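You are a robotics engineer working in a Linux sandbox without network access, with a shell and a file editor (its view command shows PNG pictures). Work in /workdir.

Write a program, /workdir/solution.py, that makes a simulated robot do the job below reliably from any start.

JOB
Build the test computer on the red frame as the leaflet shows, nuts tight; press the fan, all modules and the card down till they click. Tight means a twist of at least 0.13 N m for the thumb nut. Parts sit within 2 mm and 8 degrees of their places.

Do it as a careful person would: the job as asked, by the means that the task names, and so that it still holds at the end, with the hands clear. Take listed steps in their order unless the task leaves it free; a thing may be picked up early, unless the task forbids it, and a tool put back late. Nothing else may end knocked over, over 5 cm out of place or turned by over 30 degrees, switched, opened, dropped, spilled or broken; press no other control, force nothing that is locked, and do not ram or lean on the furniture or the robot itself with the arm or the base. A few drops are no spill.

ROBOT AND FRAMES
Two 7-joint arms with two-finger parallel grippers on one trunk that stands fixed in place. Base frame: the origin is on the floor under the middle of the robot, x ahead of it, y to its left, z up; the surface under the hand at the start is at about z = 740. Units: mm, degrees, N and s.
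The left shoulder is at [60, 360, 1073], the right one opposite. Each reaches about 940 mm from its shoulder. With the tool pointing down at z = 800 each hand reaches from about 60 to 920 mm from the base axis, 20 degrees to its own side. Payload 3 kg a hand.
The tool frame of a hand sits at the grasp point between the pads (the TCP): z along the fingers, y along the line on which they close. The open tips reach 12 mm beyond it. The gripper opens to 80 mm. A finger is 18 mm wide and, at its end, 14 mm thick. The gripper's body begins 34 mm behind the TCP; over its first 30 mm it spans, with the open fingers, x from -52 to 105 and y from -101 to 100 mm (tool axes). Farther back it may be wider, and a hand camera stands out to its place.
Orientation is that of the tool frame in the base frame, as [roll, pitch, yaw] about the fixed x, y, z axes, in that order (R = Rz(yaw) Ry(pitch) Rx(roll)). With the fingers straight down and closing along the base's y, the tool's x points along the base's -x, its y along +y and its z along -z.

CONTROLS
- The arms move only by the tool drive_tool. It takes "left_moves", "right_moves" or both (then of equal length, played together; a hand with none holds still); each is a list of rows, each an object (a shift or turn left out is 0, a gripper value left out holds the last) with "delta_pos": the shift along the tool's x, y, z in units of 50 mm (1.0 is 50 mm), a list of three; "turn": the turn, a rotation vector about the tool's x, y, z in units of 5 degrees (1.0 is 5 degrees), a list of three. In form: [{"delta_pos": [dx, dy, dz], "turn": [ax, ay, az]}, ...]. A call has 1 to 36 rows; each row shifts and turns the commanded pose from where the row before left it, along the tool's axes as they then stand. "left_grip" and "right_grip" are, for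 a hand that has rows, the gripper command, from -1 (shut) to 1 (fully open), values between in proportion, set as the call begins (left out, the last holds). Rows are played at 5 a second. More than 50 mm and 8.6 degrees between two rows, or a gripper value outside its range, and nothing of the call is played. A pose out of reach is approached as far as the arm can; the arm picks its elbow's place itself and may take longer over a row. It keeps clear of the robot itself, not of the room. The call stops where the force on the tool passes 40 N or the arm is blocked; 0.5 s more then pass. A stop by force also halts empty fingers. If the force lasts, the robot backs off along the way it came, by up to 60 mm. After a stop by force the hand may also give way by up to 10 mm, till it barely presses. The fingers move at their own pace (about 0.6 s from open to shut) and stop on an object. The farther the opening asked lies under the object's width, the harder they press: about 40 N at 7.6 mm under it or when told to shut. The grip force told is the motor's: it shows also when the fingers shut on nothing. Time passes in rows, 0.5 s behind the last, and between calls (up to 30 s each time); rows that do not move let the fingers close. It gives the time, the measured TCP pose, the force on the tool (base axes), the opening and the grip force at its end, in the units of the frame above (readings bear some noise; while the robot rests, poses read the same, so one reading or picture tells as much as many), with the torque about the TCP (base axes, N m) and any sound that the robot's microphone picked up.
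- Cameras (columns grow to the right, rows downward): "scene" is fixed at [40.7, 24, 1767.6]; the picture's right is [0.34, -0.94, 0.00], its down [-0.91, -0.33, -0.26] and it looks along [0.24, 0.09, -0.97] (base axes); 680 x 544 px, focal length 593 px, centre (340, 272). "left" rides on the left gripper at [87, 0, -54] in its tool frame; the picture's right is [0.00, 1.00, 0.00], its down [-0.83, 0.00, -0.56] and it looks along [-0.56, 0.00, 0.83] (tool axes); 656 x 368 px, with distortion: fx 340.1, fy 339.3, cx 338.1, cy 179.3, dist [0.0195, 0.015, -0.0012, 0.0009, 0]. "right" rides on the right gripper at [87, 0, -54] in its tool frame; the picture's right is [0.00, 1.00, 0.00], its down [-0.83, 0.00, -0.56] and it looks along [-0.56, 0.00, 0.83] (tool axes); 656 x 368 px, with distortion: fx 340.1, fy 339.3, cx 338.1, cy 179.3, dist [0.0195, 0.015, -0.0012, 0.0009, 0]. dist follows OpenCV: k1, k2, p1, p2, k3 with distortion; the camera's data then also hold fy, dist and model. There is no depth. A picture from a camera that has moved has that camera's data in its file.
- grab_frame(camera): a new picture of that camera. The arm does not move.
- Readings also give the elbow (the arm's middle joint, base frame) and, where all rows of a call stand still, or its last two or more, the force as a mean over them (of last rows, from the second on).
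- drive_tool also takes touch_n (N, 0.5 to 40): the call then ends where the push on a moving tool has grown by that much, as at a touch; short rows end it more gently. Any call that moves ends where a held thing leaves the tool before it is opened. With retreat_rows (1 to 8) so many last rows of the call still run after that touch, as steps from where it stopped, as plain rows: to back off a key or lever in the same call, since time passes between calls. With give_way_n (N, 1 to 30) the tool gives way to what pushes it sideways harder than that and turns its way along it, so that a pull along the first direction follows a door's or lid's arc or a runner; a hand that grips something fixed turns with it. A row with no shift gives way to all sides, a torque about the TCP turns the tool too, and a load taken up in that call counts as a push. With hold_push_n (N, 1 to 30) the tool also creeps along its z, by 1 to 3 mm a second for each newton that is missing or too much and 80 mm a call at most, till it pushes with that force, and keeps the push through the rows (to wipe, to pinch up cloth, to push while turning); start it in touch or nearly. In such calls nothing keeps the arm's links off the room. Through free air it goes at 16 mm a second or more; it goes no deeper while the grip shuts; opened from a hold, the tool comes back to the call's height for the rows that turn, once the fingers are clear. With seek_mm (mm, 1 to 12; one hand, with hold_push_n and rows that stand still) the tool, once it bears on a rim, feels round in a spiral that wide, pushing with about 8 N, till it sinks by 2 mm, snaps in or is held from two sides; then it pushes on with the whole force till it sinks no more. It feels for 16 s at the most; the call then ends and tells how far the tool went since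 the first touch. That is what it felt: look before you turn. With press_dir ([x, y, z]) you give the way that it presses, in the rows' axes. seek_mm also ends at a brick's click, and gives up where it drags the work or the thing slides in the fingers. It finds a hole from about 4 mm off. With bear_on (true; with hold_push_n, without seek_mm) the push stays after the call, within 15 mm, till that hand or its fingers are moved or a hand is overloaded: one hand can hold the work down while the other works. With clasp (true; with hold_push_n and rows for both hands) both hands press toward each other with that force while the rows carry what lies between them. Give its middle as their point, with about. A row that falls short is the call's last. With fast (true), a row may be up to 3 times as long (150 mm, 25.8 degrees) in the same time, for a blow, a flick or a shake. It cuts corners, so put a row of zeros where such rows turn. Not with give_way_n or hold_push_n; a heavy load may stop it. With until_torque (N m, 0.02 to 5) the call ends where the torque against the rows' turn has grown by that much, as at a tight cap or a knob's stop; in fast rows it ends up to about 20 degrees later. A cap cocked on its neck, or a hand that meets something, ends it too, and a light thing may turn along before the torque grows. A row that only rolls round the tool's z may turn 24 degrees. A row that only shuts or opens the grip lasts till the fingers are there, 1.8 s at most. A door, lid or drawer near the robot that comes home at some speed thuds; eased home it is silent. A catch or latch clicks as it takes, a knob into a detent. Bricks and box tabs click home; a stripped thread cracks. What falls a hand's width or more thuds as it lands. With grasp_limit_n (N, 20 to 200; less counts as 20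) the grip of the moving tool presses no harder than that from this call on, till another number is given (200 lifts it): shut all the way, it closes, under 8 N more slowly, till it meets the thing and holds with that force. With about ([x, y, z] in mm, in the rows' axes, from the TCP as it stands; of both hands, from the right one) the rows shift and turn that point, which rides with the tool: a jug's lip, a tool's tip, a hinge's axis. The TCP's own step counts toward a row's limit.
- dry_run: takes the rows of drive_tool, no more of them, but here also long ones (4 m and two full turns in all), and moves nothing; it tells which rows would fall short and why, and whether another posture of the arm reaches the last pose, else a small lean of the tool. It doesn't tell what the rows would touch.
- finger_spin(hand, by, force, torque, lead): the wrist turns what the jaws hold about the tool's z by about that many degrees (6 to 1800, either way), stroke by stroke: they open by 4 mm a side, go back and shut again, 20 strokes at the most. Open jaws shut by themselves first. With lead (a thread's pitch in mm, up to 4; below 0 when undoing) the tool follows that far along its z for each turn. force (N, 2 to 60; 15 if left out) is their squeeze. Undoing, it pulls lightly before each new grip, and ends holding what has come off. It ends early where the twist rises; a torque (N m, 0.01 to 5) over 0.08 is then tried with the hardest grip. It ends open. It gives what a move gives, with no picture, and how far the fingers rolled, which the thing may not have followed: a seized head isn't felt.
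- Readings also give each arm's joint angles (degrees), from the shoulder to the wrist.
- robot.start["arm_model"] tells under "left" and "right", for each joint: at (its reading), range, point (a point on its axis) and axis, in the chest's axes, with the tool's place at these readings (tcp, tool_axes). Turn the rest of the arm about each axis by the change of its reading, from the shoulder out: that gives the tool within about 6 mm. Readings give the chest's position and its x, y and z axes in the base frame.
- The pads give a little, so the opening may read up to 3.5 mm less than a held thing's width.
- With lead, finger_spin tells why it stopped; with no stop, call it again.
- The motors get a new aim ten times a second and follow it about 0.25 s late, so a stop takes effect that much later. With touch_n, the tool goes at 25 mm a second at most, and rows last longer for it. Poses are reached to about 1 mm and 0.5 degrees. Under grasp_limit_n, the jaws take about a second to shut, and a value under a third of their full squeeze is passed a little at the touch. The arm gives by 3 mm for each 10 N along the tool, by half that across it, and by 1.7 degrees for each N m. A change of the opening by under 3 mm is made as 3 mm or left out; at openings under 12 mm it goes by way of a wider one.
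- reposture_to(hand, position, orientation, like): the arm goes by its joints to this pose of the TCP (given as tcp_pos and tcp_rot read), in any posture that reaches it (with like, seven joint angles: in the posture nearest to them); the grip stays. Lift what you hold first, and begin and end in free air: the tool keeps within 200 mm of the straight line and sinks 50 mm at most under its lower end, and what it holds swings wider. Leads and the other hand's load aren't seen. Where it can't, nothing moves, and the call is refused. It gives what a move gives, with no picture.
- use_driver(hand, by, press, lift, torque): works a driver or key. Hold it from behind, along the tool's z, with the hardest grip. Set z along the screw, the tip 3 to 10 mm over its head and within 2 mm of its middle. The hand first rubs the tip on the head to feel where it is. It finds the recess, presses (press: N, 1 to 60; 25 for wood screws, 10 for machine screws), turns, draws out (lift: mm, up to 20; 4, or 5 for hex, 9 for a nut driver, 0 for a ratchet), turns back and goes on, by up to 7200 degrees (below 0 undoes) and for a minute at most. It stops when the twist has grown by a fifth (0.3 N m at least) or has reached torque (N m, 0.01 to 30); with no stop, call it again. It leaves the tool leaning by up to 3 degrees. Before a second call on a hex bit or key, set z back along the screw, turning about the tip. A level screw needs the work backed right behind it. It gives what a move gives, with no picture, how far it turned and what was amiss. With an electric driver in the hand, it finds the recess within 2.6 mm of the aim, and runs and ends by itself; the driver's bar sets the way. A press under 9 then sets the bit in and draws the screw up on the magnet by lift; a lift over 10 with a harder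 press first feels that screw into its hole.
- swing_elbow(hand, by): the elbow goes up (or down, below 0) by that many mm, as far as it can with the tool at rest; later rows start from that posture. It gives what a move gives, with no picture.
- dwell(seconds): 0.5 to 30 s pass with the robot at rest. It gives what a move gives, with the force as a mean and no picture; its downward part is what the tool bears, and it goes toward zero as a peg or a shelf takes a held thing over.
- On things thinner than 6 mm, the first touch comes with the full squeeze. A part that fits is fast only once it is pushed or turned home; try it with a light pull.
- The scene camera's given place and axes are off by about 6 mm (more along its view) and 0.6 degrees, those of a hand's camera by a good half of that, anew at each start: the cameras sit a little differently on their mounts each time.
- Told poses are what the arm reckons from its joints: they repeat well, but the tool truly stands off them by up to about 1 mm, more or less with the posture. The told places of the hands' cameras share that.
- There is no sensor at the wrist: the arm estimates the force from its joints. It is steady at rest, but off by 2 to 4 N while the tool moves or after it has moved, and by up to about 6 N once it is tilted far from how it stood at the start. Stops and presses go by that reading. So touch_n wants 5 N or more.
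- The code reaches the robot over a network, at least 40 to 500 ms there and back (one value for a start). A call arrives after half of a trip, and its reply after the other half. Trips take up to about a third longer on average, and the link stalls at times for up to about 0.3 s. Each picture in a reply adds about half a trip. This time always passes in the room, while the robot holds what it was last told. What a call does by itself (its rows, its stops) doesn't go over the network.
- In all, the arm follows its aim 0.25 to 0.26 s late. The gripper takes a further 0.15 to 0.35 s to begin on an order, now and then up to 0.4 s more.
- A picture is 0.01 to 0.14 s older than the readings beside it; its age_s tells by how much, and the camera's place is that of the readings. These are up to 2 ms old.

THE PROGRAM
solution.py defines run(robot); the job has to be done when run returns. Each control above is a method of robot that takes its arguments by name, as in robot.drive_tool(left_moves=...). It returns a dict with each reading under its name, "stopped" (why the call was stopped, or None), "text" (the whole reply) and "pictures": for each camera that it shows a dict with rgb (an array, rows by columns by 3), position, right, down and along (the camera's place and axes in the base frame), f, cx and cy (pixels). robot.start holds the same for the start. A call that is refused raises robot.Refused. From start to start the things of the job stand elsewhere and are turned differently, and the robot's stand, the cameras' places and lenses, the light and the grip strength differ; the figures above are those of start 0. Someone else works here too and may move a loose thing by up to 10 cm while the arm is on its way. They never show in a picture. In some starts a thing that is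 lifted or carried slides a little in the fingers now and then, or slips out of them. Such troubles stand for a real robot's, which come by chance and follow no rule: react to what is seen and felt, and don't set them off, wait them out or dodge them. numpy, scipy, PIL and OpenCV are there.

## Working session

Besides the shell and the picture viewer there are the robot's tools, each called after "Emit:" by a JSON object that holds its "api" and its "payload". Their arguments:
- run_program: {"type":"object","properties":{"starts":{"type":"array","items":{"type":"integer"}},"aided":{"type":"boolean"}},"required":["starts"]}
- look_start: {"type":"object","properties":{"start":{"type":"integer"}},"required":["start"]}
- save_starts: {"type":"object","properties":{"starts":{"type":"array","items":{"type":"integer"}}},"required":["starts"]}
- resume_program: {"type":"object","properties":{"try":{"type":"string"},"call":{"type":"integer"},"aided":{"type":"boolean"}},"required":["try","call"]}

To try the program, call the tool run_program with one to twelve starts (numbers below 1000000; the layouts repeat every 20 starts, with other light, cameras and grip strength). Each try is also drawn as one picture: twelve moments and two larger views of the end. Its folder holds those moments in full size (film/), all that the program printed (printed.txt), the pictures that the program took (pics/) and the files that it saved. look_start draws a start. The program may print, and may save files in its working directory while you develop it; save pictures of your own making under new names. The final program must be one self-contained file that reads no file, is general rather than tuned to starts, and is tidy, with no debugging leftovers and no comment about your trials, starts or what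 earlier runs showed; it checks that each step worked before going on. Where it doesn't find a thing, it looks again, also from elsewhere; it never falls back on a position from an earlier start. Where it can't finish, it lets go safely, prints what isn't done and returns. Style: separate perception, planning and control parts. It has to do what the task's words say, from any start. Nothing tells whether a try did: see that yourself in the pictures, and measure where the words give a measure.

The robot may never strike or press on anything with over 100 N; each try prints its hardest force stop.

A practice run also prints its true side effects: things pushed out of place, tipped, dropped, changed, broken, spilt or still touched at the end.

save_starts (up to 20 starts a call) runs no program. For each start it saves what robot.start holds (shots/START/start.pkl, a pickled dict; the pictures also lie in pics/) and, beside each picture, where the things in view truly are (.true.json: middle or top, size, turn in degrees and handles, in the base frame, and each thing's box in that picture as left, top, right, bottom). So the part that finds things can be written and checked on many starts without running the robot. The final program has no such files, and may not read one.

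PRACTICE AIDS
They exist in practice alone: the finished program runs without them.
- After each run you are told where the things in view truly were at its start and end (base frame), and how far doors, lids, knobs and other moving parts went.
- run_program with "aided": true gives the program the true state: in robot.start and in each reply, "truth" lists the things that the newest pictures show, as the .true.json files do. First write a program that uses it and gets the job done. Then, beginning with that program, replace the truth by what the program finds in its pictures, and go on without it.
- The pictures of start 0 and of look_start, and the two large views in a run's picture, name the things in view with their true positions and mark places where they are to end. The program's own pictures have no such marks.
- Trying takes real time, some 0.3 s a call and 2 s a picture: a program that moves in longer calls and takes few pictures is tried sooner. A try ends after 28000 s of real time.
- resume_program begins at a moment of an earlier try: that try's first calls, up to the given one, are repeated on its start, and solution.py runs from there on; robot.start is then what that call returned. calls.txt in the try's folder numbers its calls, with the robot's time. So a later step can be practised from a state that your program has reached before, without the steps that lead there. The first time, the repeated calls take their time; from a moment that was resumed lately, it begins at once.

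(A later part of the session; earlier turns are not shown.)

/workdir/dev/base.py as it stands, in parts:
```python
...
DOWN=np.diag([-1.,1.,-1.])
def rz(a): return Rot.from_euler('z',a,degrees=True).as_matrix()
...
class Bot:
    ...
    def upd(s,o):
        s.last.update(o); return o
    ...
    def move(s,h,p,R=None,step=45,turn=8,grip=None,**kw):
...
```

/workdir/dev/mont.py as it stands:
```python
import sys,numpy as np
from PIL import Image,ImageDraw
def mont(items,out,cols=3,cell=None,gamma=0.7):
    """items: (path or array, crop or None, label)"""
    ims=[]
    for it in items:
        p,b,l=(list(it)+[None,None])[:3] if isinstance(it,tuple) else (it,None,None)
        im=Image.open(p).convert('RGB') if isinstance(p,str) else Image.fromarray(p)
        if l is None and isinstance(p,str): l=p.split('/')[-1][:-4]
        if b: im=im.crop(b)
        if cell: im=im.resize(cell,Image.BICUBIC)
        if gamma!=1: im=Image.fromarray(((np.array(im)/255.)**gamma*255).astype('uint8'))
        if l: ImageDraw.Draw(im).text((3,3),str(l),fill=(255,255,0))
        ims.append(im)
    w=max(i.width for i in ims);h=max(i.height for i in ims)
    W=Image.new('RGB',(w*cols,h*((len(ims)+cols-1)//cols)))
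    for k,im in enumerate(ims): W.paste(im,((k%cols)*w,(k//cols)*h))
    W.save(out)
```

View /tmp/m1.png

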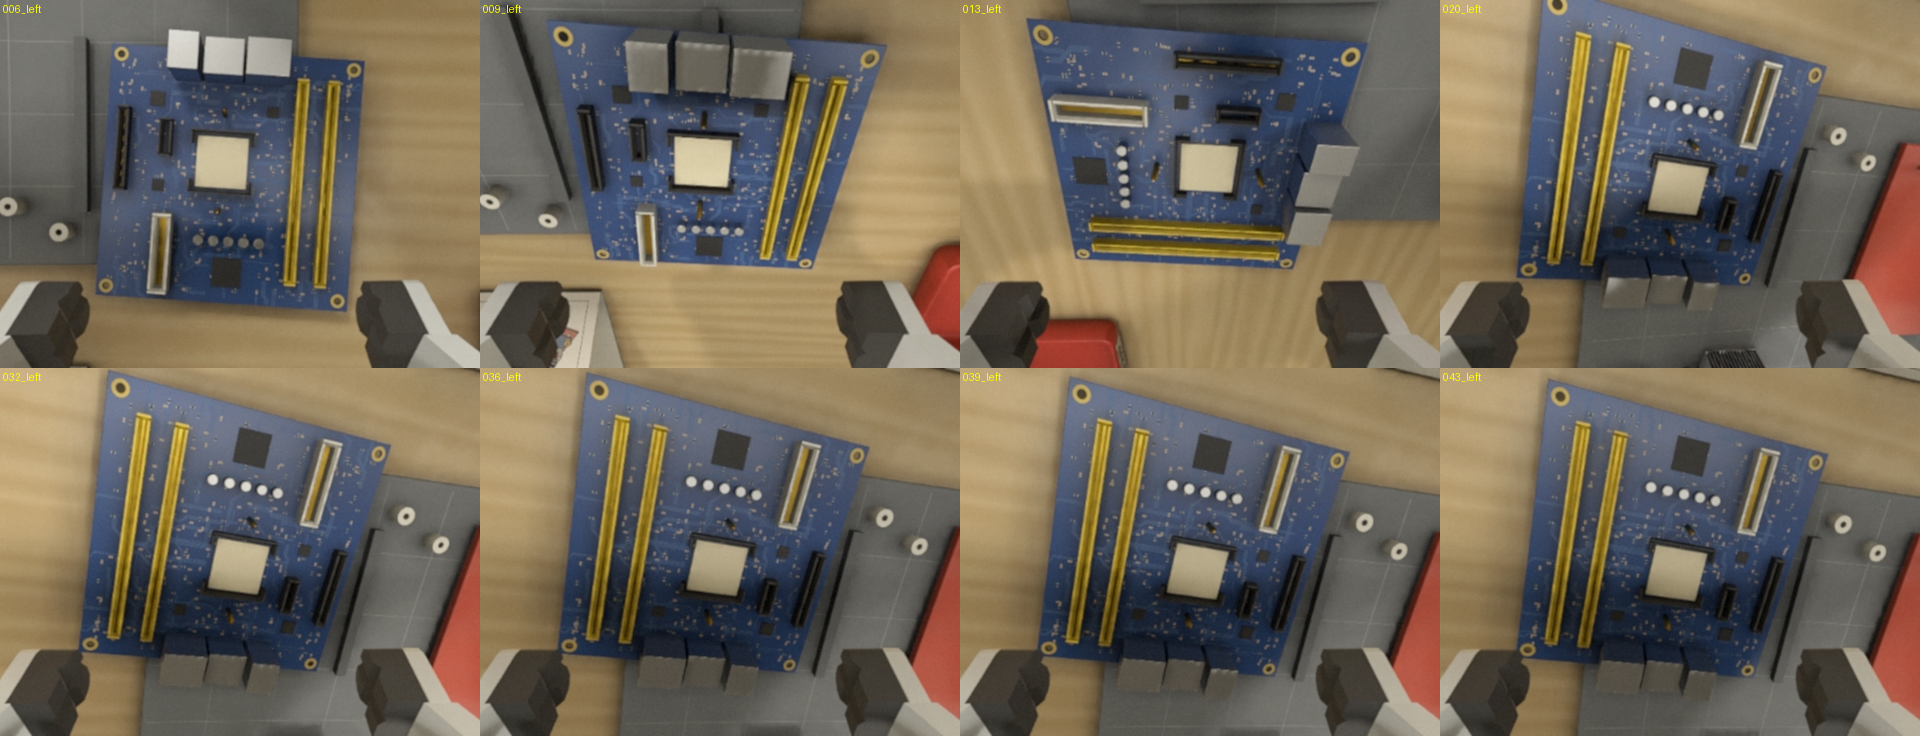

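```bash
cd /workdir && cut -c1-220 runs/004_start16/printed.txt | head -12; python3 -c "
import sys;sys.path.insert(0,'dev')
from mont import *;import glob
f=sorted(glob.glob('runs/004_start15/pics/*right.png'))[1:]
mont([(p,(138,20,538,320)) for p in [f[i] for i in (0,2,3,6,7,8,9,10,12,13,14,15,16,17,18,20,22,24,25,26)]],'/tmp/m1.png',5,gamma=0.75)
"
```

```text
!! [485. 402. 760.] -90 None ['left hand out of reach, approached as far as the arm can: row 14 (row 14: joint 7 at its end (1 is at the shoulder); short by 0.0 mm and 8.0 degrees)']
!! [485. 402. 760.] -90 None ['left hand out of reach, approached as far as the arm can: row 1 (row 1: joint 7 at its end (1 is at the shoulder); short by 6.0 mm and 8.0 degrees)']
!! [485. 402. 760.] -170 None ['left hand out of reach, approached as far as the arm can: row 2 (row 2: joint 7 at its end (1 is at the shoulder); short by 14.0 mm and 5.0 degrees)']
!! [485. 402. 760.] -90 None ['left hand out of reach, approached as far as the arm can: row 1 (row 1: joint 7 at its end (1 is at the shoulder); short by 5.0 mm and 7.0 degrees)']
!! [440. 362. 760.] 0 None ['left hand out of reach, approached as far as the arm can: row 1 (row 1: joint 7 at its end (1 is at the shoulder); short by 4.0 mm and 8.0 degrees)']
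!! [530. 362. 760.] 0 None ['left hand out of reach, approached as far as the arm can: row 1 (row 1: joint 7 at its end (1 is at the shoulder); short by 5.0 mm and 8.0 degrees)']
!! [530. 442. 760.] 0 None ['left hand out of reach, approached as far as the arm can: row 1 (row 1: joint 7 at its end (1 is at the shoulder); short by 4.0 mm and 8.0 degrees)']
!! [440. 442. 760.] 0 None ['left hand out of reach, approached as far as the arm can: row 1 (row 1: joint 7 at its end (1 is at the shoulder); short by 4.0 mm and 8.0 degrees)']
!! [291. 410. 757.] 0 None ['left hand out of reach, approached as far as the arm can: row 1 (row 1: joint 7 at its end (1 is at the shoulder); short by 8.0 mm and 8.0 degrees)']
!! [291. 410. 757.] 0 None ['left hand out of reach, approached as far as the arm can: row 1 (row 1: joint 7 at its end (1 is at the shoulder); short by 9.0 mm and 7.0 degrees)']
!! [291. 410. 757.] 80 None ['left hand out of reach, approached as far as the arm can: row 14 (row 14: joint 4 at its end (1 is at the shoulder); short by 5.0 mm and 2.0 degrees)']
!! [291. 410. 757.] -80 None ['left hand out of reach, approached as far as the arm can: row 6 (row 6: joint 4 at its end (1 is at the shoulder); short by 2.0 mm and 4.0 degrees)']
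```

View /tmp/m1.png

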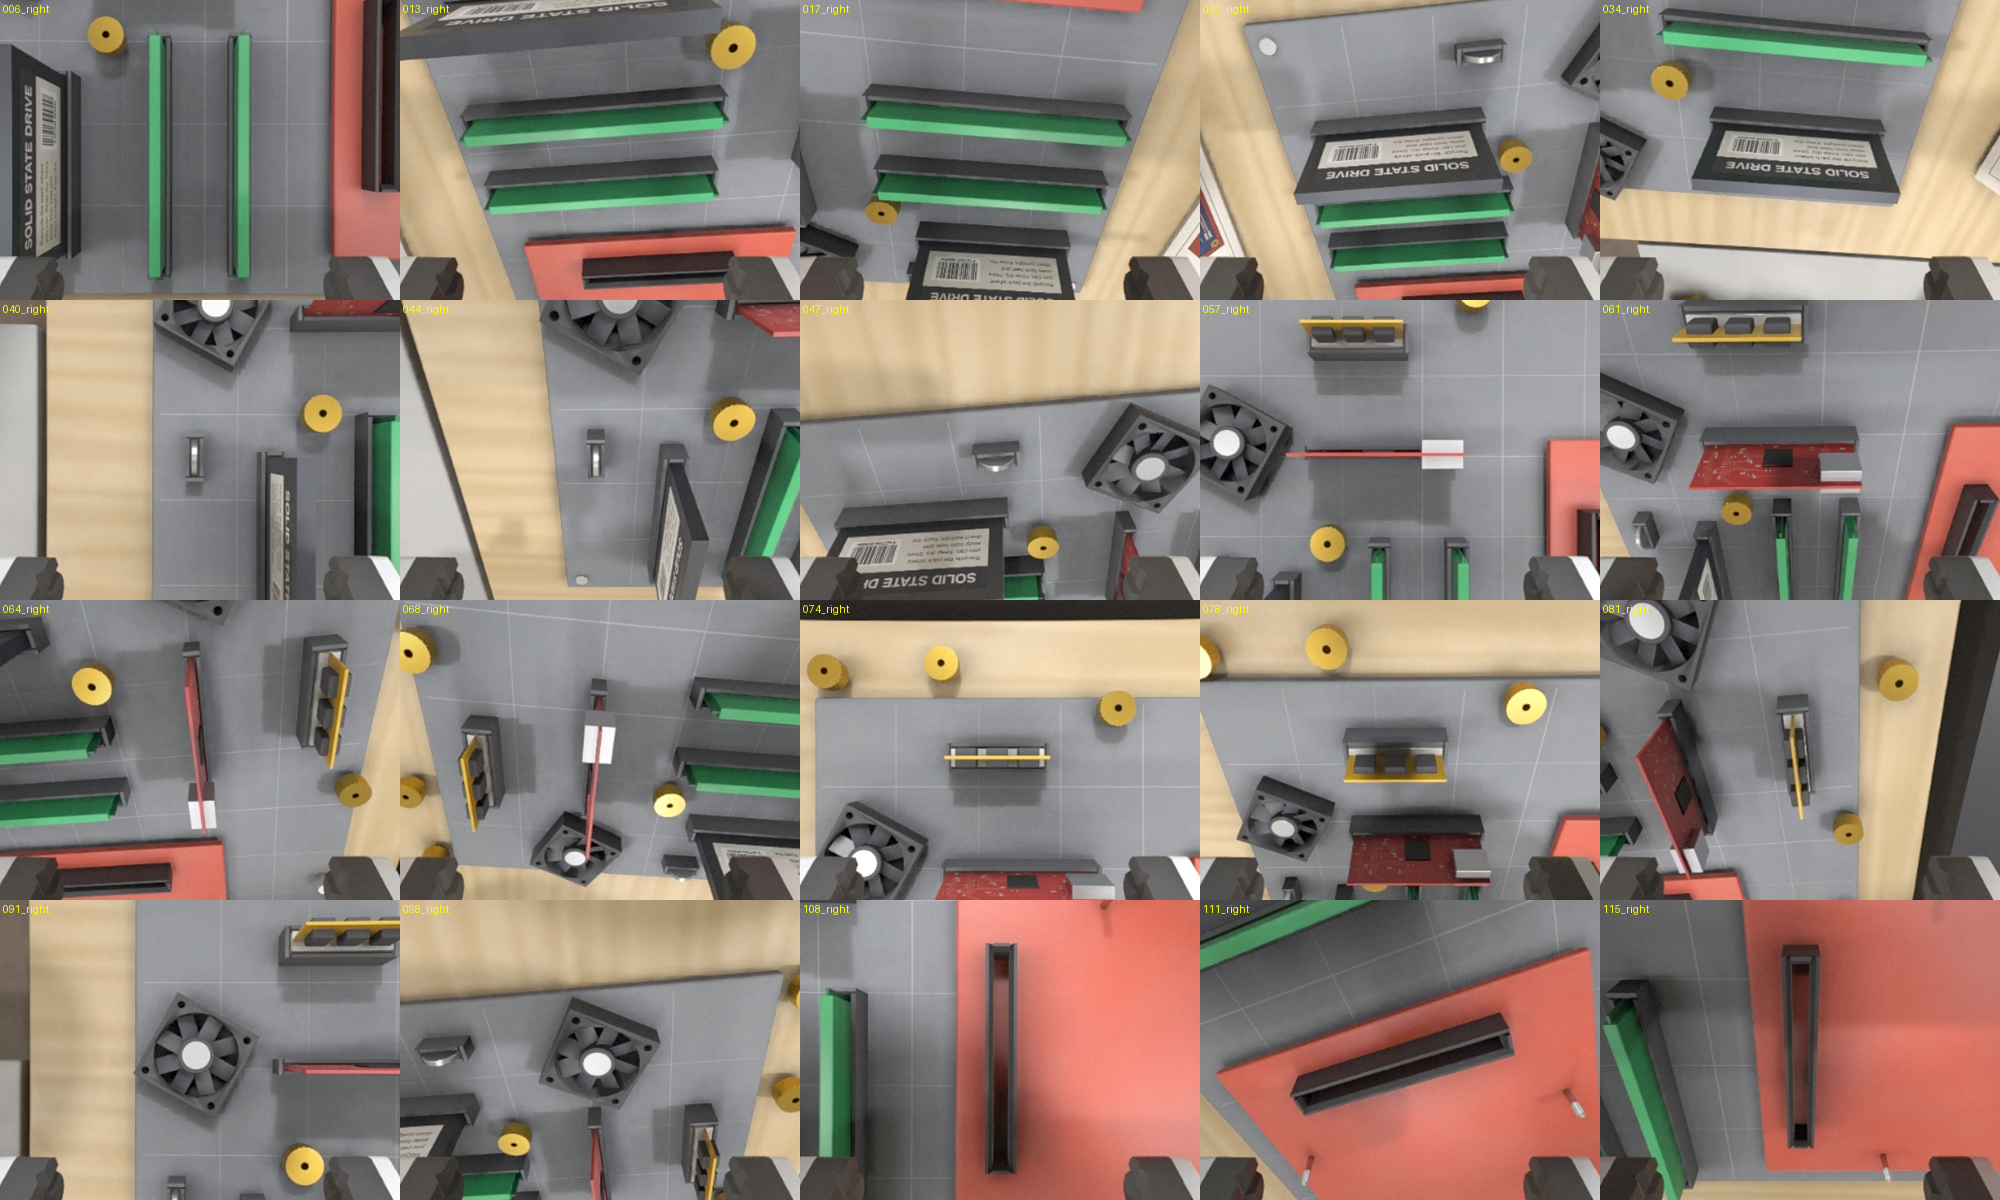

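```bash
cd /workdir && cat > dev/kin.py <<'EOF'
import numpy as np
from scipy.spatial.transform import Rotation as Rot
def unit(v):
    v=np.asarray(v,float); return v/np.linalg.norm(v,axis=-1,keepdims=True)
def spin(axis,ang):
    """rotation matrices about one axis, angles in radians (array)"""
    ang=np.asarray(ang,float)[...,None,None]
    K=np.array([[0,-axis[2],axis[1]],[axis[2],0,-axis[0]],[-axis[1],axis[0],0]])
    return np.eye(3)+np.sin(ang)*K+(1-np.cos(ang))*(K@K)
def mv(R,v): return np.einsum('...ij,...j->...i',R,v)
def tr(R): return np.swapaxes(R,-1,-2)
def angle_about(axis,a,b):
    return np.arctan2(np.cross(a,b)@axis,(a*b).sum(-1)-(a@axis)*(b@axis))
def two_turns(w1,w2,a,b,sign):
    """angles with spin(w1,t1) spin(w2,t2) a = b"""
    a=a+0*b;b=b+0*a
    c=w1@w2;n=np.cross(w1,w2)
    al=(c*(a@w2)-b@w1)/(c*c-1);be=(c*(b@w1)-a@w2)/(c*c-1)
    g2=((a*a).sum(-1)-al*al-be*be-2*al*be*c)/(n@n)
    z=al[...,None]*w1+be[...,None]*w2+(sign*np.sqrt(np.maximum(g2,0)))[...,None]*n
    return angle_about(w1,z,b),angle_about(w2,a,z),g2>0
class Kin:
    def __init__(s,m,chest):
        s.at=np.array(m['at']);s.lo,s.hi=np.array(m['range']).T
        s.pt=np.array(m['point'])+chest;s.ax=unit(m['axis']);s.tcp=np.array(m['tcp'])+chest
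        u,_,v=np.linalg.svd(np.array(m['tool_axes']).T);s.R0=u@v
        s.S=s.pt[0];s.W=s.pt[4]
    def fk(s,q):
        """joint points (…,7,3), tcp, R"""
        q=np.radians(np.asarray(q,float)-s.at)
        R=np.broadcast_to(np.eye(3),q.shape[:-1]+(3,3));t=np.zeros(q.shape[:-1]+(3,));P=[]
        for i in range(7):
            P.append(mv(R,s.pt[i])+t)
            R=R@spin(s.ax[i],q[...,i]);t=P[-1]-mv(R,s.pt[i])
        return np.stack(P,-2),mv(R,s.tcp)+t,R@s.R0
    def ik(s,p,R,step=3.):
        q7=np.arange(s.lo[6],s.hi[6],step)
        R6=R@s.R0.T@spin(s.ax[6],-np.radians(q7-s.at[6]))
        W=p+R@s.R0.T@(s.pt[6]-s.tcp)+mv(R6,s.W-s.pt[6])
        w=s.ax[3];u=s.W-s.pt[3];v=s.S-s.pt[3]
        d2=((W-s.S)**2).sum(-1)-(w@(u-v))**2
        u=u-w*(w@u);v=v-w*(w@v)
        c=(u@u+v@v-d2)/(2*np.linalg.norm(u)*np.linalg.norm(v))
        t0=angle_about(w,u,v)
        t4=t0-np.arccos(np.clip(c,-1,1))
        R4=spin(w,t4)
        a=mv(tr(R6),s.S-W);b=mv(tr(R4),s.S-s.pt[3])+s.pt[3]-s.W
        out=[]
        for s1 in (1,-1):
            t5,t6,ok=two_turns(s.ax[4],s.ax[5],a,b,s1)
            R3=R6@tr(R4@spin(s.ax[4],t5)@spin(s.ax[5],t6))
            for s2 in (1,-1):
                t1,t2,_=two_turns(s.ax[0],s.ax[1],s.ax[2],mv(R3,s.ax[2]),s2)
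                t3=angle_about(s.ax[2],s.ax[1],mv(tr(spin(s.ax[0],t1)@spin(s.ax[1],t2))@R3,s.ax[1]))
                q=np.degrees(np.stack([t1,t2,t3,t4,t5,t6,np.radians(q7-s.at[6])],-1))+s.at
                mid=(s.lo+s.hi)/2;q=(q-mid+180)%360-180+mid
                out.append(q[ok&(np.abs(c)<1)&(q>s.lo).all(-1)&(q<s.hi).all(-1)])
        return np.concatenate(out)
    def margin(s,q):
        lo=s.lo.copy();lo[3]=35
        return np.minimum(q-lo,s.hi-q).min(-1)
EOF
cat > /tmp/t.py <<'EOF'
import sys;sys.path.insert(0,'/workdir/dev')
from kin import *;from base import *;import pickle,json,time
s=pickle.load(open('/workdir/shots/0/start.pkl','rb'))
K={h:Kin(s['arm_model'][h],np.array(s['chest position'])) for h in('left','right')}
k=K['right'];print(k.fk([43.9, 77.9, -8.9, 6.5, -3.8, 81.7, 43.0])[1])
t=time.time();q=k.ik(np.array([500,-150,1000.]),DOWN);print(time.time()-t,len(q),np.abs(k.fk(q)[1]-[500,-150,1000]).max())
np.set_printoptions(precision=0,suppress=True,linewidth=150)
for r in [160,180,200,220,240,260,280,300,760,780,790,800]:
    out=[]
    for z in (760,800,870):
        best=(-9,None,None)
        for yaw in range(-180,180,30):
            q=K['left'].ik(np.array([60+r,360,z]),rz(yaw)@DOWN)
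            if len(q):
                m=K['left'].margin(q);i=m.argmax()
                if m[i]>best[0]:best=(round(m[i],1),yaw,q[i])
        out.append(best)
    print(r,[o[0] for o in out],out[0][1:])
for i in range(20):
    T=json.load(open(f'/workdir/shots/{i}/pics/000_scene.true.json'))['things']
    l=[]
    for x in T:
        c=np.array(x['centre']);d=[np.hypot(c[0]-60,c[1]-y) for y in(360,-360)]
        if min(d)<285: l.append((x['name'].split()[-1],int(d[0]),int(d[1]),x['tilt']))
    print(i,l)
EOF
python3 /tmp/t.py
```

```text
[ 696.48661316  181.93405888 1003.68192298]
0.0015606880187988281 66 0.04216629737993571
160 [np.float64(8.1), np.float64(6.1), np.float64(4.8)] (-180, array([ -17.,   16.,    3.,  166., -156.,    2.,  -38.]))
180 [np.float64(11.0), np.float64(9.1), np.float64(7.9)] (150, array([ 13.,  17.,  -0., 163., 153.,   0.,  10.]))
200 [np.float64(13.9), np.float64(12.3), np.float64(7.5)] (-180, array([  9.,  18.,   4., 160., 149.,  -2.,  43.]))
220 [np.float64(16.8), np.float64(15.4), np.float64(6.9)] (150, array([  -4.,   19.,   -7.,  157., -147.,   -5.,  -74.]))
240 [np.float64(19.9), np.float64(18.3), np.float64(6.0)] (150, array([   0.,   21.,  -12.,  154., -143.,   -7.,  -77.]))
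260 [np.float64(23.0), np.float64(16.4), np.float64(5.0)] (150, array([ -5.,  22.,  16., 151., 140., -10.,  19.]))
280 [np.float64(20.8), np.float64(14.5), np.float64(3.9)] (-180, array([   8.,   24.,  -18.,  147., -143.,  -12.,  -44.]))
300 [np.float64(18.3), np.float64(12.6), np.float64(7.6)] (-180, array([-11.,  27.,  19., 143., 145., -15.,  40.]))
760 [np.float64(29.9), np.float64(32.3), np.float64(33.8)] (-180, array([  -1.,   64.,    2.,   65.,   -2.,   52., -179.]))
780 [np.float64(18.5), np.float64(21.7), np.float64(23.6)] (-180, array([  -1.,   70.,    2.,   53.,   -3.,   57., -179.]))
790 [np.float64(10.4), np.float64(14.7), np.float64(17.1)] (-180, array([  -1.,   74.,    3.,   45.,   -3.,   61., -179.]))
800 [-9, np.float64(4.4), np.float64(8.3)] (None, None)
0 [('spacer', 275, 591, 0), ('spacer', 173, 802, 0), ('spacer', 236, 581, 0), ('processor', 251, 851, 0), ('sink', 221, 746, 0), ('nut', 215, 853, 0), ('nut', 545, 274, 0)]
1 []
2 [('spacer', 252, 670, 0), ('processor', 281, 772, 0)]
3 [('spacer', 251, 687, 0), ('processor', 236, 803, 0), ('sink', 175, 701, 11), ('nut', 633, 193, 0), ('nut', 274, 620, 0)]
4 []
5 []
6 [('nut', 704, 270, 90)]
7 [('processor', 231, 756, 0), ('sink', 250, 644, 0), ('nut', 645, 214, 0), ('fan', 678, 277, 0)]
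8 [('spacer', 253, 648, 0), ('nut', 744, 229, 0)]
9 []
10 [('nut', 252, 658, 0), ('fan', 776, 277, 11)]
11 [('nut', 606, 256, 90)]
12 [('spacer', 247, 557, 0), ('processor', 251, 661, 0)]
13 [('nut', 254, 655, 0)]
14 [('nut', 277, 578, 90), ('nut', 657, 233, 0)]
15 [('spacer', 184, 773, 0), ('processor', 236, 803, 0), ('sink', 227, 700, 0), ('nut', 553, 245, 0), ('nut', 621, 201, 0)]
16 [('spacer', 188, 652, 0), ('processor', 236, 803, 0), ('sink', 239, 721, 0), ('nut', 213, 604, 90), ('nut', 262, 537, 0), ('nut', 555, 242, 90)]
17 [('processor', 231, 756, 0), ('sink', 227, 652, 0), ('fan', 709, 219, 9)]
18 []
19 []
```

```bash
cd /workdir && cat dev/base.py dev/kin.py > solution.py; cat >> solution.py <<'EOF'
def run(robot):
    np.set_printoptions(precision=0,suppress=True,linewidth=150)
    b=Bot(robot); s=robot.start
    k=Kin(s['arm_model']['left'],np.array(s['chest position']))
    def show(tag,o):
        print(tag,np.array(o['left_tcp_pos']),np.array(o['left_tcp_rot']),np.array(o['left_joint angles']),o['clock'],o['stopped'],[l[-90:] for l in o['text'].split('\n') if 'reach' in l])
    b.move('right',[400,-450,1050],DOWN)
    R=rz(-90)@DOWN
    show('a',b.move('left',[400,300,900],R))
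    for p in [[330,300,860],[280,300,860],[226,271,860],[226,271,800]]:
        show('n',b.move('left',p,R))
    show('a',b.move('left',[400,300,900],R))
    for q5 in (60,-60,100,-100):
        p=np.array([350,300,880.]);q=k.ik(p,R);q=q[np.abs(q[:,0]-20)<100]
        i=(np.abs(q[:,4]-q5)+0.1*np.abs(q[:,2])).argmin();print('want',q[i])
        try: show('rep',b.upd(robot.reposture_to(hand='left',position=list(p),orientation=list(Rot.from_matrix(R).as_euler('xyz',degrees=True)),like=list(q[i]))))
        except robot.Refused as e: print(e); continue
        for p in [[280,300,860],[226,271,860],[226,271,790],[240,400,790],[240,400,860],[350,300,880],[450,150,850],[400,300,900]]:
            show('  s',b.move('left',p,R))
EOF
```

```text
(no output)
```

Emit:
{"api": "run_program", "payload": {"starts": [9]}}

```text
start 9: the program ran to its end; ended at 53 s after 35 calls; force stops 0; side effects: none; picture: runs/005_start9/film.png
truly, at the start (base frame, mm): nylon spacer middle [488.0, 124.0, 754.0], turned 25.0 degrees; nylon spacer middle [503.0, 179.0, 754.0], turned -178.0 degrees; nylon spacer middle [421.0, -20.0, 746.0], turned 38.0 degrees; nylon spacer middle [428.0, 66.0, 746.0], turned 126.0 degrees; blue main board middle [705.0, 448.0, 765.0], turned 94.0 degrees; processor middle [491.0, 410.0, 757.0], turned -85.0 degrees; alloy heat sink middle [565.0, 411.0, 763.0], turned -104.0 degrees; test drive middle [666.0, -182.0, 783.0], turned -90.0 degrees; clock cell middle [616.0, -225.0, 758.0], turned 0.0 degrees; thumb nut middle [421.0, 174.0, 749.0], turned -134.0 degrees; thumb nut middle [535.0, 255.0, 755.0], turned -24.0 degrees; thumb nut middle [493.0, 252.0, 755.0], turned 62.0 degrees; thumb nut middle [505.0, -241.0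, 755.0], turned -83.0 degrees; cooler fan middle [429.0, -250.0, 754.0], turned -13.0 degrees; green memory module middle [661.0, -80.0, 764.0], turned 0.0 degrees; green memory module middle [661.0, -126.0, 764.0], turned 0.0 degrees
truly, at the end (base frame, mm): nylon spacer middle [488.0, 124.0, 754.0], turned 25.0 degrees; nylon spacer middle [503.0, 179.0, 754.0], turned -178.0 degrees; nylon spacer middle [421.0, -20.0, 746.0], turned 38.0 degrees; nylon spacer middle [428.0, 66.0, 746.0], turned 126.0 degrees; blue main board middle [705.0, 448.0, 765.0], turned 94.0 degrees; processor middle [491.0, 410.0, 757.0], turned -85.0 degrees; alloy heat sink middle [565.0, 411.0, 763.0], turned -104.0 degrees; test drive middle [666.0, -182.0, 783.0], turned -90.0 degrees; clock cell middle [616.0, -225.0, 758.0], turned 0.0 degrees; thumb nut middle [421.0, 174.0, 749.0], turned -134.0 degrees; thumb nut middle [535.0, 255.0, 755.0], turned -24.0 degrees; thumb nut middle [493.0, 252.0, 755.0], turned 62.0 degrees; thumb nut middle [505.0, -241.0, 755.0], turned -83.0 degrees; cooler fan middle [429.0, -250.0, 754.0], turned -13.0 degrees; green memory module middle [661.0, -80.0, 764.0], turned 0.0 degrees; green memory module middle [661.0, -126.0, 764.0], turned 0.0 degrees
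rt by 32.0 mm and 0.0 degrees)"]
  s [344. 300. 879.] [-180.    0.   90.] [ 63. -39. -68. 171. -58.  43. -39.] 31.4 None [" can: row 1 (row 1: the arm would meet the robot's body; short by 40.0 mm and 0.0 degrees)"]
  s [344. 300. 879.] [-180.    0.   90.] [ 63. -39. -68. 171. -58.  43. -39.] 32.3 None [" can: row 1 (row 1: the arm would meet the robot's body; short by 38.0 mm and 0.0 degrees)"]
  s [344. 300. 879.] [-180.    0.   90.] [ 63. -39. -68. 171. -58.  43. -39.] 33.2 None [" can: row 1 (row 1: the arm would meet the robot's body; short by 43.0 mm and 0.0 degrees)"]
  s [344. 300. 879.] [-180.    0.   90.] [ 63. -39. -68. 171. -58.  43. -39.] 34.1 None [" can: row 1 (row 1: the arm would meet the robot's body; short by 37.0 mm and 0.0 degrees)"]
  s [350. 300. 879.] [180.   0.  90.] [ 64. -38. -69. 170. -58.  42. -40.] 35.0 None []
  s [450. 150. 850.] [180.  -0.  90.] [ 135.  -24. -113.  145.  -45.   33.  -30.] 36.8 None []
  s [401. 300. 899.] [180.   0.  90.] [ 71. -36. -72. 162. -52.  44. -44.] 38.5 None []
want [ -51.  -69.   83.  168.   78.   71. -128.]
rep [350. 300. 880.] [180.   0.  90.] [ -50.  -64.   82.  168.   76.   66. -127.] 43.8 None []
  s [313. 300. 870.] [-180.    0.   90.] [ -42.  -76.   85.  174.   83.   77. -126.] 44.9 None ['row 2 (row 2: joint 4 at its end (1 is at the shoulder); short by 35.0 mm and 0.0 degrees)']
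  s [312. 299. 870.] [-180.    0.   90.] [ -43.  -84.   87.  174.   86.   84. -126.] 45.9 None ['row 1 (row 1: joint 4 at its end (1 is at the shoulder); short by 30.0 mm and 0.0 degrees)']
  s [312. 299. 868.] [-180.    0.   90.] [ -43.  -90.   89.  174.   89.   90. -126.] 46.8 None ['row 1 (row 1: joint 4 at its end (1 is at the shoulder); short by 39.0 mm and 0.0 degrees)']
  s [312. 301. 867.] [-180.    0.   90.] [ -43.  -92.   90.  174.   90.   92. -127.] 47.7 None ['row 1 (row 1: joint 4 at its end (1 is at the shoulder); short by 34.0 mm and 0.0 degrees)']
  s [312. 301. 867.] [-180.    0.   90.] [ -43.  -92.   90.  174.   90.   92. -127.] 48.6 None ['row 1 (row 1: joint 4 at its end (1 is at the shoulder); short by 41.0 mm and 0.0 degrees)']
  s [350. 300. 880.] [-180.   -0.   90.] [ -53.  -84.   86.  167.   84.   85. -130.] 49.5 None []
  s [450. 149. 850.] [-180.    0.   90.] [ -62.  -80.   94.  141.   87.   80. -113.] 51.2 None []
  s [400. 301. 900.] [180.   0.  90.] [ -63.  -79.   83.  159.   80.   82. -132.] 52.8 None []
want [ 74. -67. -82. 168. -77.  69. -29.]
it found no way there; nothing moved
```

```bash
cd /workdir && cat $(ls -d runs/* | tail -1)/printed.txt | head -24
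```

```text
a [399. 300. 900.] [180.   0.  90.] [ 10. -16.  -1. 166.  -0.  30. -80.] 5.0 None []
n [330. 300. 860.] [180.  -0.  90.] [ -45.  -52.   82.  172.   75.   54. -124.] 8.2 None []
n [312. 299. 861.] [-180.   -0.   90.] [ -42.  -77.   88.  174.   86.   77. -126.] 9.3 None [' row 1 (row 1: joint 4 at its end (1 is at the shoulder); short by 7.0 mm and 0.0 degrees)']
n [311. 299. 861.] [-180.   -0.   90.] [ -43.  -87.   90.  174.   90.   87. -126.] 10.4 None ['row 1 (row 1: joint 4 at its end (1 is at the shoulder); short by 29.0 mm and 0.0 degrees)']
n [310. 298. 859.] [-180.   -0.   90.] [ -42.  -87.   91.  174.   90.   87. -126.] 11.3 None ['row 1 (row 1: joint 4 at its end (1 is at the shoulder); short by 34.0 mm and 0.0 degrees)']
a [401. 300. 900.] [-180.   -0.   90.] [ -64.  -82.   83.  158.   80.   86. -132.] 12.6 None []
want [ -43.  -42.   71.  170.   61.   46. -119.]
rep [350. 300. 880.] [-180.    0.   90.] [ -41.  -39.   69.  170.   59.   43. -117.] 14.8 None []
  s [313. 300. 870.] [-180.    0.   90.] [ -42.  -78.   86.  174.   84.   78. -126.] 16.6 None ['row 2 (row 2: joint 4 at its end (1 is at the shoulder); short by 35.0 mm and 0.0 degrees)']
  s [312. 300. 869.] [-180.    0.   90.] [ -43.  -87.   88.  174.   88.   87. -126.] 17.5 None ['row 1 (row 1: joint 4 at its end (1 is at the shoulder); short by 30.0 mm and 0.0 degrees)']
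  s [312. 299. 868.] [-180.    0.   90.] [ -42.  -91.   90.  174.   90.   91. -126.] 18.4 None ['row 1 (row 1: joint 4 at its end (1 is at the shoulder); short by 38.0 mm and 0.0 degrees)']
  s [311. 300. 866.] [-180.   -0.   90.] [ -43.  -91.   90.  174.   90.   91. -126.] 19.3 None ['row 1 (row 1: joint 4 at its end (1 is at the shoulder); short by 34.0 mm and 0.0 degrees)']
  s [312. 302. 866.] [-180.   -0.   90.] [ -43.  -91.   90.  174.   90.   91. -127.] 20.3 None ['row 1 (row 1: joint 4 at its end (1 is at the shoulder); short by 39.0 mm and 0.0 degrees)']
  s [350. 300. 880.] [-180.    0.   90.] [ -53.  -84.   86.  167.   84.   85. -130.] 21.2 None []
  s [450. 149. 849.] [-180.   -0.   90.] [ -62.  -80.   94.  141.   87.   80. -112.] 22.9 None []
  s [400. 300. 900.] [180.   0.  90.] [ -63.  -79.   83.  159.   80.   82. -132.] 24.4 None []
want [ 66. -41. -71. 170. -61.  45. -38.]
rep [350. 300. 880.] [-180.    0.   90.] [ 64. -38. -69. 170. -58.  43. -40.] 29.6 None []
  s [346. 300. 879.] [-180.    0.   90.] [ 63. -39. -68. 171. -58.  43. -39.] 30.5 None [" can: row 1 (row 1: the arm would meet the robot's body; short by 32.0 mm and 0.0 degrees)"]
  s [344. 300. 879.] [-180.    0.   90.] [ 63. -39. -68. 171. -58.  43. -39.] 31.4 None [" can: row 1 (row 1: the arm would meet the robot's body; short by 40.0 mm and 0.0 degrees)"]
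  s [344. 300. 879.] [-180.    0.   90.] [ 63. -39. -68. 171. -58.  43. -39.] 32.3 None [" can: row 1 (row 1: the arm would meet the robot's body; short by 38.0 mm and 0.0 degrees)"]
  s [344. 300. 879.] [-180.    0.   90.] [ 63. -39. -68. 171. -58.  43. -39.] 33.2 None [" can: row 1 (row 1: the arm would meet the robot's body; short by 43.0 mm and 0.0 degrees)"]
  s [344. 300. 879.] [-180.    0.   90.] [ 63. -39. -68. 171. -58.  43. -39.] 34.1 None [" can: row 1 (row 1: the arm would meet the robot's body; short by 37.0 mm and 0.0 degrees)"]
  s [350. 300. 879.] [180.   0.  90.] [ 64. -38. -69. 170. -58.  42. -40.] 35.0 None []
```

```bash
cd /workdir && cat dev/base.py dev/kin.py > solution.py; cat >> solution.py <<'EOF'
def run(robot):
    np.set_printoptions(precision=0,suppress=True,linewidth=150)
    b=Bot(robot); s=robot.start
    k=Kin(s['arm_model']['left'],np.array(s['chest position']))
    def show(tag,o):
        print(tag,np.array(o['left_tcp_pos']),np.array(o['left_joint angles']),o['clock'],o['stopped'] or '',[l[-75:] for l in o['text'].split('\n') if 'reach' in l] or '')
    b.move('right',[400,-450,1050],DOWN)
    def rep(p,R,flip):
        q=k.ik(np.array(p,float),R);q=q[((np.abs(q[:,4])>90)==flip)&(np.abs(q[:,0])<100)&(np.abs(q[:,2])<60)]
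        if not len(q): print('no ik',p);return False
        m=np.minimum(k.margin(q),10)-0.1*np.abs(q[:,2]);i=m.argmax()
        q0=np.array(b.last['left_joint angles']);t=np.linspace(0,1,20)[:,None]
        _,tc,Rs=k.fk(q0+(q[i]-q0)*t)
        print('want',q[i],'zmin',tc[:,2].min().round(),'tilt',np.degrees(np.arccos(-Rs[:,2,2].max())).round(), tc[10])
        try: show('rep',b.upd(robot.reposture_to(hand='left',position=list(map(float,p)),orientation=list(Rot.from_matrix(R).as_euler('xyz',degrees=True)),like=list(q[i]))))
        except robot.Refused as e: print(e); return False
        return True
    for yaw in (-90,180,0):
        R=rz(yaw)@DOWN
        rep([400,300,920],R,False)
        if rep([270,300,850],R,True):
          for p in [[226,271,850],[226,271,770],[220,426,770],[220,426,860],[340,360,800],[280,330,850]]:
            show('  s',b.move('left',p,R))
    rep([400,300,920],R,False)
EOF
```

```text
(no output)
```

Emit:
{"api": "run_program", "payload": {"starts": [9], "aided": true}}

```text
start 9: the program ran to its end; ended at 14 s after 5 calls; force stops 0; side effects: none; picture: runs/006_start9/film.png
truly, at the start (base frame, mm): nylon spacer middle [488.0, 124.0, 754.0], turned 25.0 degrees; nylon spacer middle [503.0, 179.0, 754.0], turned -178.0 degrees; nylon spacer middle [421.0, -20.0, 746.0], turned 38.0 degrees; nylon spacer middle [428.0, 66.0, 746.0], turned 126.0 degrees; blue main board middle [705.0, 448.0, 765.0], turned 94.0 degrees; processor middle [491.0, 410.0, 757.0], turned -85.0 degrees; alloy heat sink middle [565.0, 411.0, 763.0], turned -104.0 degrees; test drive middle [666.0, -182.0, 783.0], turned -90.0 degrees; clock cell middle [616.0, -225.0, 758.0], turned 0.0 degrees; thumb nut middle [421.0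, 174.0, 749.0], turned -134.0 degrees; thumb nut middle [535.0, 255.0, 755.0], turned -24.0 degrees; thumb nut middle [493.0, 252.0, 755.0], turned 62.0 degrees; thumb nut middle [505.0, -241.0, 755.0], turned -83.0 degrees; cooler fan middle [429.0, -250.0, 754.0], turned -13.0 degrees; green memory module middle [661.0, -80.0, 764.0], turned 0.0 degrees; green memory module middle [661.0, -126.0, 764.0], turned 0.0 degrees
truly, at the end (base frame, mm): nylon spacer middle [488.0, 124.0, 754.0], turned 25.0 degrees; nylon spacer middle [503.0, 179.0, 754.0], turned -178.0 degrees; nylon spacer middle [421.0, -20.0, 746.0], turned 38.0 degrees; nylon spacer middle [428.0, 66.0, 746.0], turned 126.0 degrees; blue main board middle [705.0, 448.0, 765.0], turned 94.0 degrees; processor middle [491.0, 410.0, 757.0], turned -85.0 degrees; alloy heat sink middle [565.0, 411.0, 763.0], turned -104.0 degrees; test drive middle [666.0, -182.0, 783.0], turned -90.0 degrees; clock cell middle [616.0, -225.0, 758.0], turned 0.0 degrees; thumb nut middle [421.0, 174.0, 749.0], turned -134.0 degrees; thumb nut middle [535.0, 255.0, 755.0], turned -24.0 degrees; thumb nut middle [493.0, 252.0, 755.0], turned 62.0 degrees; thumb nut middle [505.0, -241.0, 755.0], turned -83.0 degrees; cooler fan middle [429.0, -250.0, 754.0], turned -13.0 degrees; green memory module middle [661.0, -80.0, 764.0], turned 0.0 degrees; green memory module middle [661.0, -126.0, 764.0], turned 0.0 degrees
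want [ 10. -19.   0. 165.   0.  34. -80.] zmin 920.0 tilt 1.0 [513. 265. 965.]
rep [400. 300. 920.] [ 11. -19.  -1. 165.  -1.  34. -80.] 5.0  
no ik [270, 300, 850]
want [  10.  -19.    0.  165.    0.   34. -170.] zmin 920.0 tilt 0.0 [400. 300. 920.]
rep [400. 300. 920.] [  11.  -19.   -1.  165.   -0.   34. -170.] 8.0  
no ik [270, 300, 850]
want [ 10. -19.   0. 165.   0.  34.  10.] zmin 920.0 tilt 0.0 [400. 300. 920.]
rep [400. 300. 920.] [  9. -19.   1. 165.   0.  34.  10.] 13.1  
no ik [270, 300, 850]
want [ 10. -19.   0. 165.   0.  34.  10.] zmin 920.0 tilt 0.0 [400. 300. 920.]
rep [400. 300. 920.] [  9. -19.   1. 165.   0.  34.  10.] 14.1
```

```bash
cd /workdir && cat $(ls -d runs/* | tail -1)/printed.txt | head -10
```

```text
want [ 10. -19.   0. 165.   0.  34. -80.] zmin 920.0 tilt 1.0 [513. 265. 965.]
rep [400. 300. 920.] [ 11. -19.  -1. 165.  -1.  34. -80.] 5.0  
no ik [270, 300, 850]
want [  10.  -19.    0.  165.    0.   34. -170.] zmin 920.0 tilt 0.0 [400. 300. 920.]
rep [400. 300. 920.] [  11.  -19.   -1.  165.   -0.   34. -170.] 8.0  
no ik [270, 300, 850]
want [ 10. -19.   0. 165.   0.  34.  10.] zmin 920.0 tilt 0.0 [400. 300. 920.]
rep [400. 300. 920.] [  9. -19.   1. 165.   0.  34.  10.] 13.1  
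no ik [270, 300, 850]
want [ 10. -19.   0. 165.   0.  34.  10.] zmin 920.0 tilt 0.0 [400. 300. 920.]
```

```bash
cd /workdir && cat > /tmp/t.py <<'EOF'
import sys;sys.path.insert(0,'/workdir/dev')
from kin import *;from base import *;import pickle,json,time
s=pickle.load(open('/workdir/shots/9/start.pkl','rb'))
k=Kin(s['arm_model']['left'],np.array(s['chest position']))
np.set_printoptions(precision=0,suppress=True,linewidth=150)
for p in ([270,360,850],[235,360,780]):
  for yaw in (-90,):
    q=k.ik(np.array(p,float),rz(yaw)@DOWN,8)
    P,_,_=k.fk(q)
    ok=(P[:,3,2]>1073)&(np.abs(q[:,2])<100)
    print(p,yaw)
    for a,e in zip(q[ok],P[ok]):print(a,e[3],e[4])
EOF
python3 /tmp/t.py
```

```text
[270, 360, 850] -90
[  96.  -25.  -80.  166.  124.  -30. -201.] [ 154.  472. 1365.] [ 301.  278. 1057.]
[ -96.  -24.   80.  166. -126.  -29.   23.] [ 153.  255. 1368.] [ 304.  441. 1057.]
[ -95.  -19.   81.  165. -133.  -26.   31.] [ 150.  277. 1376.] [ 315.  435. 1057.]
[ -95.  -16.   82.  163. -140.  -24.   39.] [ 148.  294. 1380.] [ 325.  428. 1057.]
[ -95.  -13.   83.  162. -146.  -23.   47.] [ 147.  308. 1383.] [ 334.  420. 1057.]
[ -95.  -10.   86.  161. -153.  -22.   55.] [ 146.  320. 1385.] [ 342.  410. 1057.]
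[ -96.   -7.   89.  160. -159.  -21.   63.] [ 146.  330. 1387.] [ 348.  400. 1057.]
[ 97.  -6. -91. 160. 164. -21. 111.] [ 146.  383. 1387.] [ 352.  329. 1057.]
[ -84.   25.  100.  166.  124.  -30. -201.] [ 154.  472. 1365.] [ 301.  278. 1057.]
[  84.   24. -100.  166. -126.  -29.   23.] [ 153.  255. 1368.] [ 304.  441. 1057.]
[  85.   19.  -99.  165. -133.  -26.   31.] [ 150.  277. 1376.] [ 315.  435. 1057.]
[  85.   16.  -98.  163. -140.  -24.   39.] [ 148.  294. 1380.] [ 325.  428. 1057.]
[  85.   13.  -97.  162. -146.  -23.   47.] [ 147.  308. 1383.] [ 334.  420. 1057.]
[  85.   10.  -94.  161. -153.  -22.   55.] [ 146.  320. 1385.] [ 342.  410. 1057.]
[  84.    7.  -91.  160. -159.  -21.   63.] [ 146.  330. 1387.] [ 348.  400. 1057.]
[-83.   6.  89. 160. 164. -21. 111.] [ 146.  383. 1387.] [ 352.  329. 1057.]
[235, 360, 780] -90
[  17.   10.    4.  170.  132.   -1. -201.] [ 187.  314. 1370.] [266. 278. 987.]
[  27.    9.   -3.  171.  127.    1. -193.] [ 180.  304. 1372.] [255. 274. 987.]
[  41.    9.  -15.  173.  122.    3. -185.] [ 170.  292. 1373.] [243. 272. 987.]
[ -37.    9.   11.  172. -123.    2.    7.] [ 173.  425. 1372.] [246. 447. 987.]
[ -24.    9.    1.  171. -128.    0.   15.] [ 182.  413. 1371.] [258. 445. 987.]
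[ -16.   10.   -5.  169. -134.   -1.   23.] [ 189.  404. 1370.] [269. 441. 987.]
[ -11.   11.   -8.  168. -139.   -2.   31.] [ 194.  397. 1368.] [280. 435. 987.]
[  -7.   11.   -9.  167. -145.   -3.   39.] [ 199.  391. 1367.] [290. 428. 987.]
[  -5.   12.   -9.  165. -150.   -3.   47.] [ 202.  385. 1366.] [299. 420. 987.]
[  -4.   12.   -8.  165. -156.   -4.   55.] [ 205.  380. 1365.] [307. 410. 987.]
[  -2.   12.   -6.  164. -161.   -4.   63.] [ 207.  375. 1364.] [313. 400. 987.]
```

```bash
cd /workdir && cat dev/base.py dev/kin.py > solution.py; cat >> solution.py <<'EOF'
def run(robot):
    np.set_printoptions(precision=0,suppress=True,linewidth=150)
    b=Bot(robot); s=robot.start
    f=open('log.txt','w')
    k=Kin(s['arm_model']['left'],np.array(s['chest position']))
    def show(tag,o):
        print(tag,np.array(o['left_tcp_pos']),np.round(o['left_tcp_rot'],0),np.array(o['left_joint angles']),o['clock'],o['stopped'] or '',[l[-75:] for l in o['text'].split('\n') if 'reach' in l] or '',file=f,flush=True)
    b.move('right',[400,-450,1050],DOWN)
    def rep(p,R,flip):
        q=k.ik(np.array(p,float),R);q=q[((np.abs(q[:,4])>90)==flip)&(np.abs(q[:,0])<100)&(np.abs(q[:,2])<100)&(np.abs(q[:,1])<45)]
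        if not len(q): print('no ik',p,file=f);return False
        q0=np.array(b.last['left_joint angles']);t=np.linspace(0,1,20)[:,None]
        m=np.minimum(k.margin(q),10)-0.1*np.abs(q[:,2])*(not flip)-0.003*np.abs(q-q0).sum(1);i=m.argmax()
        _,tc,Rs=k.fk(q0+(q[i]-q0)*t)
        print('want',q[i],'zmin',tc[:,2].min().round(),'tilt',np.degrees(np.arccos(-Rs[:,2,2].max())).round(), tc[10],file=f)
        try: show('rep',b.upd(robot.reposture_to(hand='left',position=list(map(float,p)),orientation=list(Rot.from_matrix(R).as_euler('xyz',degrees=True)),like=list(q[i]))))
        except robot.Refused as e: print(e,file=f); return False
        return True
    for yaw in (-90,180,90):
        R=rz(yaw)@DOWN
        rep([400,300,900],R,False)
        if rep([270,360,840],R,True):
          for p in [[291,460,840],[291,460,770],[243,474,810],[220,426,840],[220,426,760],[231,320,770],[231,320,860],[270,360,840]]:
            show('  s',b.move('left',p,R))
    rep([400,300,900],R,False)
EOF
```

```text
(no output)
```

Emit:
{"api": "run_program", "payload": {"starts": [9], "aided": true}}

```text
start 9: the program ran to its end; ended at 65 s after 32 calls; force stops 0; side effects: none; picture: runs/007_start9/film.png
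truly, at the start (base frame, mm): nylon spacer middle [488.0, 124.0, 754.0], turned 25.0 degrees; nylon spacer middle [503.0, 179.0, 754.0], turned -178.0 degrees; nylon spacer middle [421.0, -20.0, 746.0], turned 38.0 degrees; nylon spacer middle [428.0, 66.0, 746.0], turned 126.0 degrees; blue main board middle [705.0, 448.0, 765.0], turned 94.0 degrees; processor middle [491.0, 410.0, 757.0], turned -85.0 degrees; alloy heat sink middle [565.0, 411.0, 763.0], turned -104.0 degrees; test drive middle [666.0, -182.0, 783.0], turned -90.0 degrees; clock cell middle [616.0, -225.0, 758.0], turned 0.0 degrees; thumb nut middle [421.0, 174.0, 749.0], turned -134.0 degrees; thumb nut middle [535.0, 255.0, 755.0], turned -24.0 degrees; thumb nut middle [493.0, 252.0, 755.0], turned 62.0 degrees; thumb nut middle [505.0, -241.0, 755.0], turned -83.0 degrees; cooler fan middle [429.0, -250.0, 754.0], turned -13.0 degrees; green memory module middle [661.0, -80.0, 764.0], turned 0.0 degrees; green memory module middle [661.0, -126.0, 764.0], turned 0.0 degrees
truly, at the end (base frame, mm): nylon spacer middle [488.0, 124.0, 754.0], turned 25.0 degrees; nylon spacer middle [503.0, 179.0, 754.0], turned -178.0 degrees; nylon spacer middle [421.0, -20.0, 746.0], turned 38.0 degrees; nylon spacer middle [428.0, 66.0, 746.0], turned 126.0 degrees; blue main board middle [705.0, 448.0, 765.0], turned 94.0 degrees; processor middle [491.0, 410.0, 757.0], turned -85.0 degrees; alloy heat sink middle [565.0, 411.0, 763.0], turned -104.0 degrees; test drive middle [666.0, -182.0, 783.0], turned -90.0 degrees; clock cell middle [616.0, -225.0, 758.0], turned 0.0 degrees; thumb nut middle [421.0, 174.0, 749.0], turned -134.0 degrees; thumb nut middle [535.0, 255.0, 755.0], turned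 -24.0 degrees; thumb nut middle [493.0, 252.0, 755.0], turned 62.0 degrees; thumb nut middle [505.0, -241.0, 755.0], turned -83.0 degrees; cooler fan middle [429.0, -250.0, 754.0], turned -13.0 degrees; green memory module middle [661.0, -80.0, 764.0], turned 0.0 degrees; green memory module middle [661.0, -126.0, 764.0], turned 0.0 degrees
```

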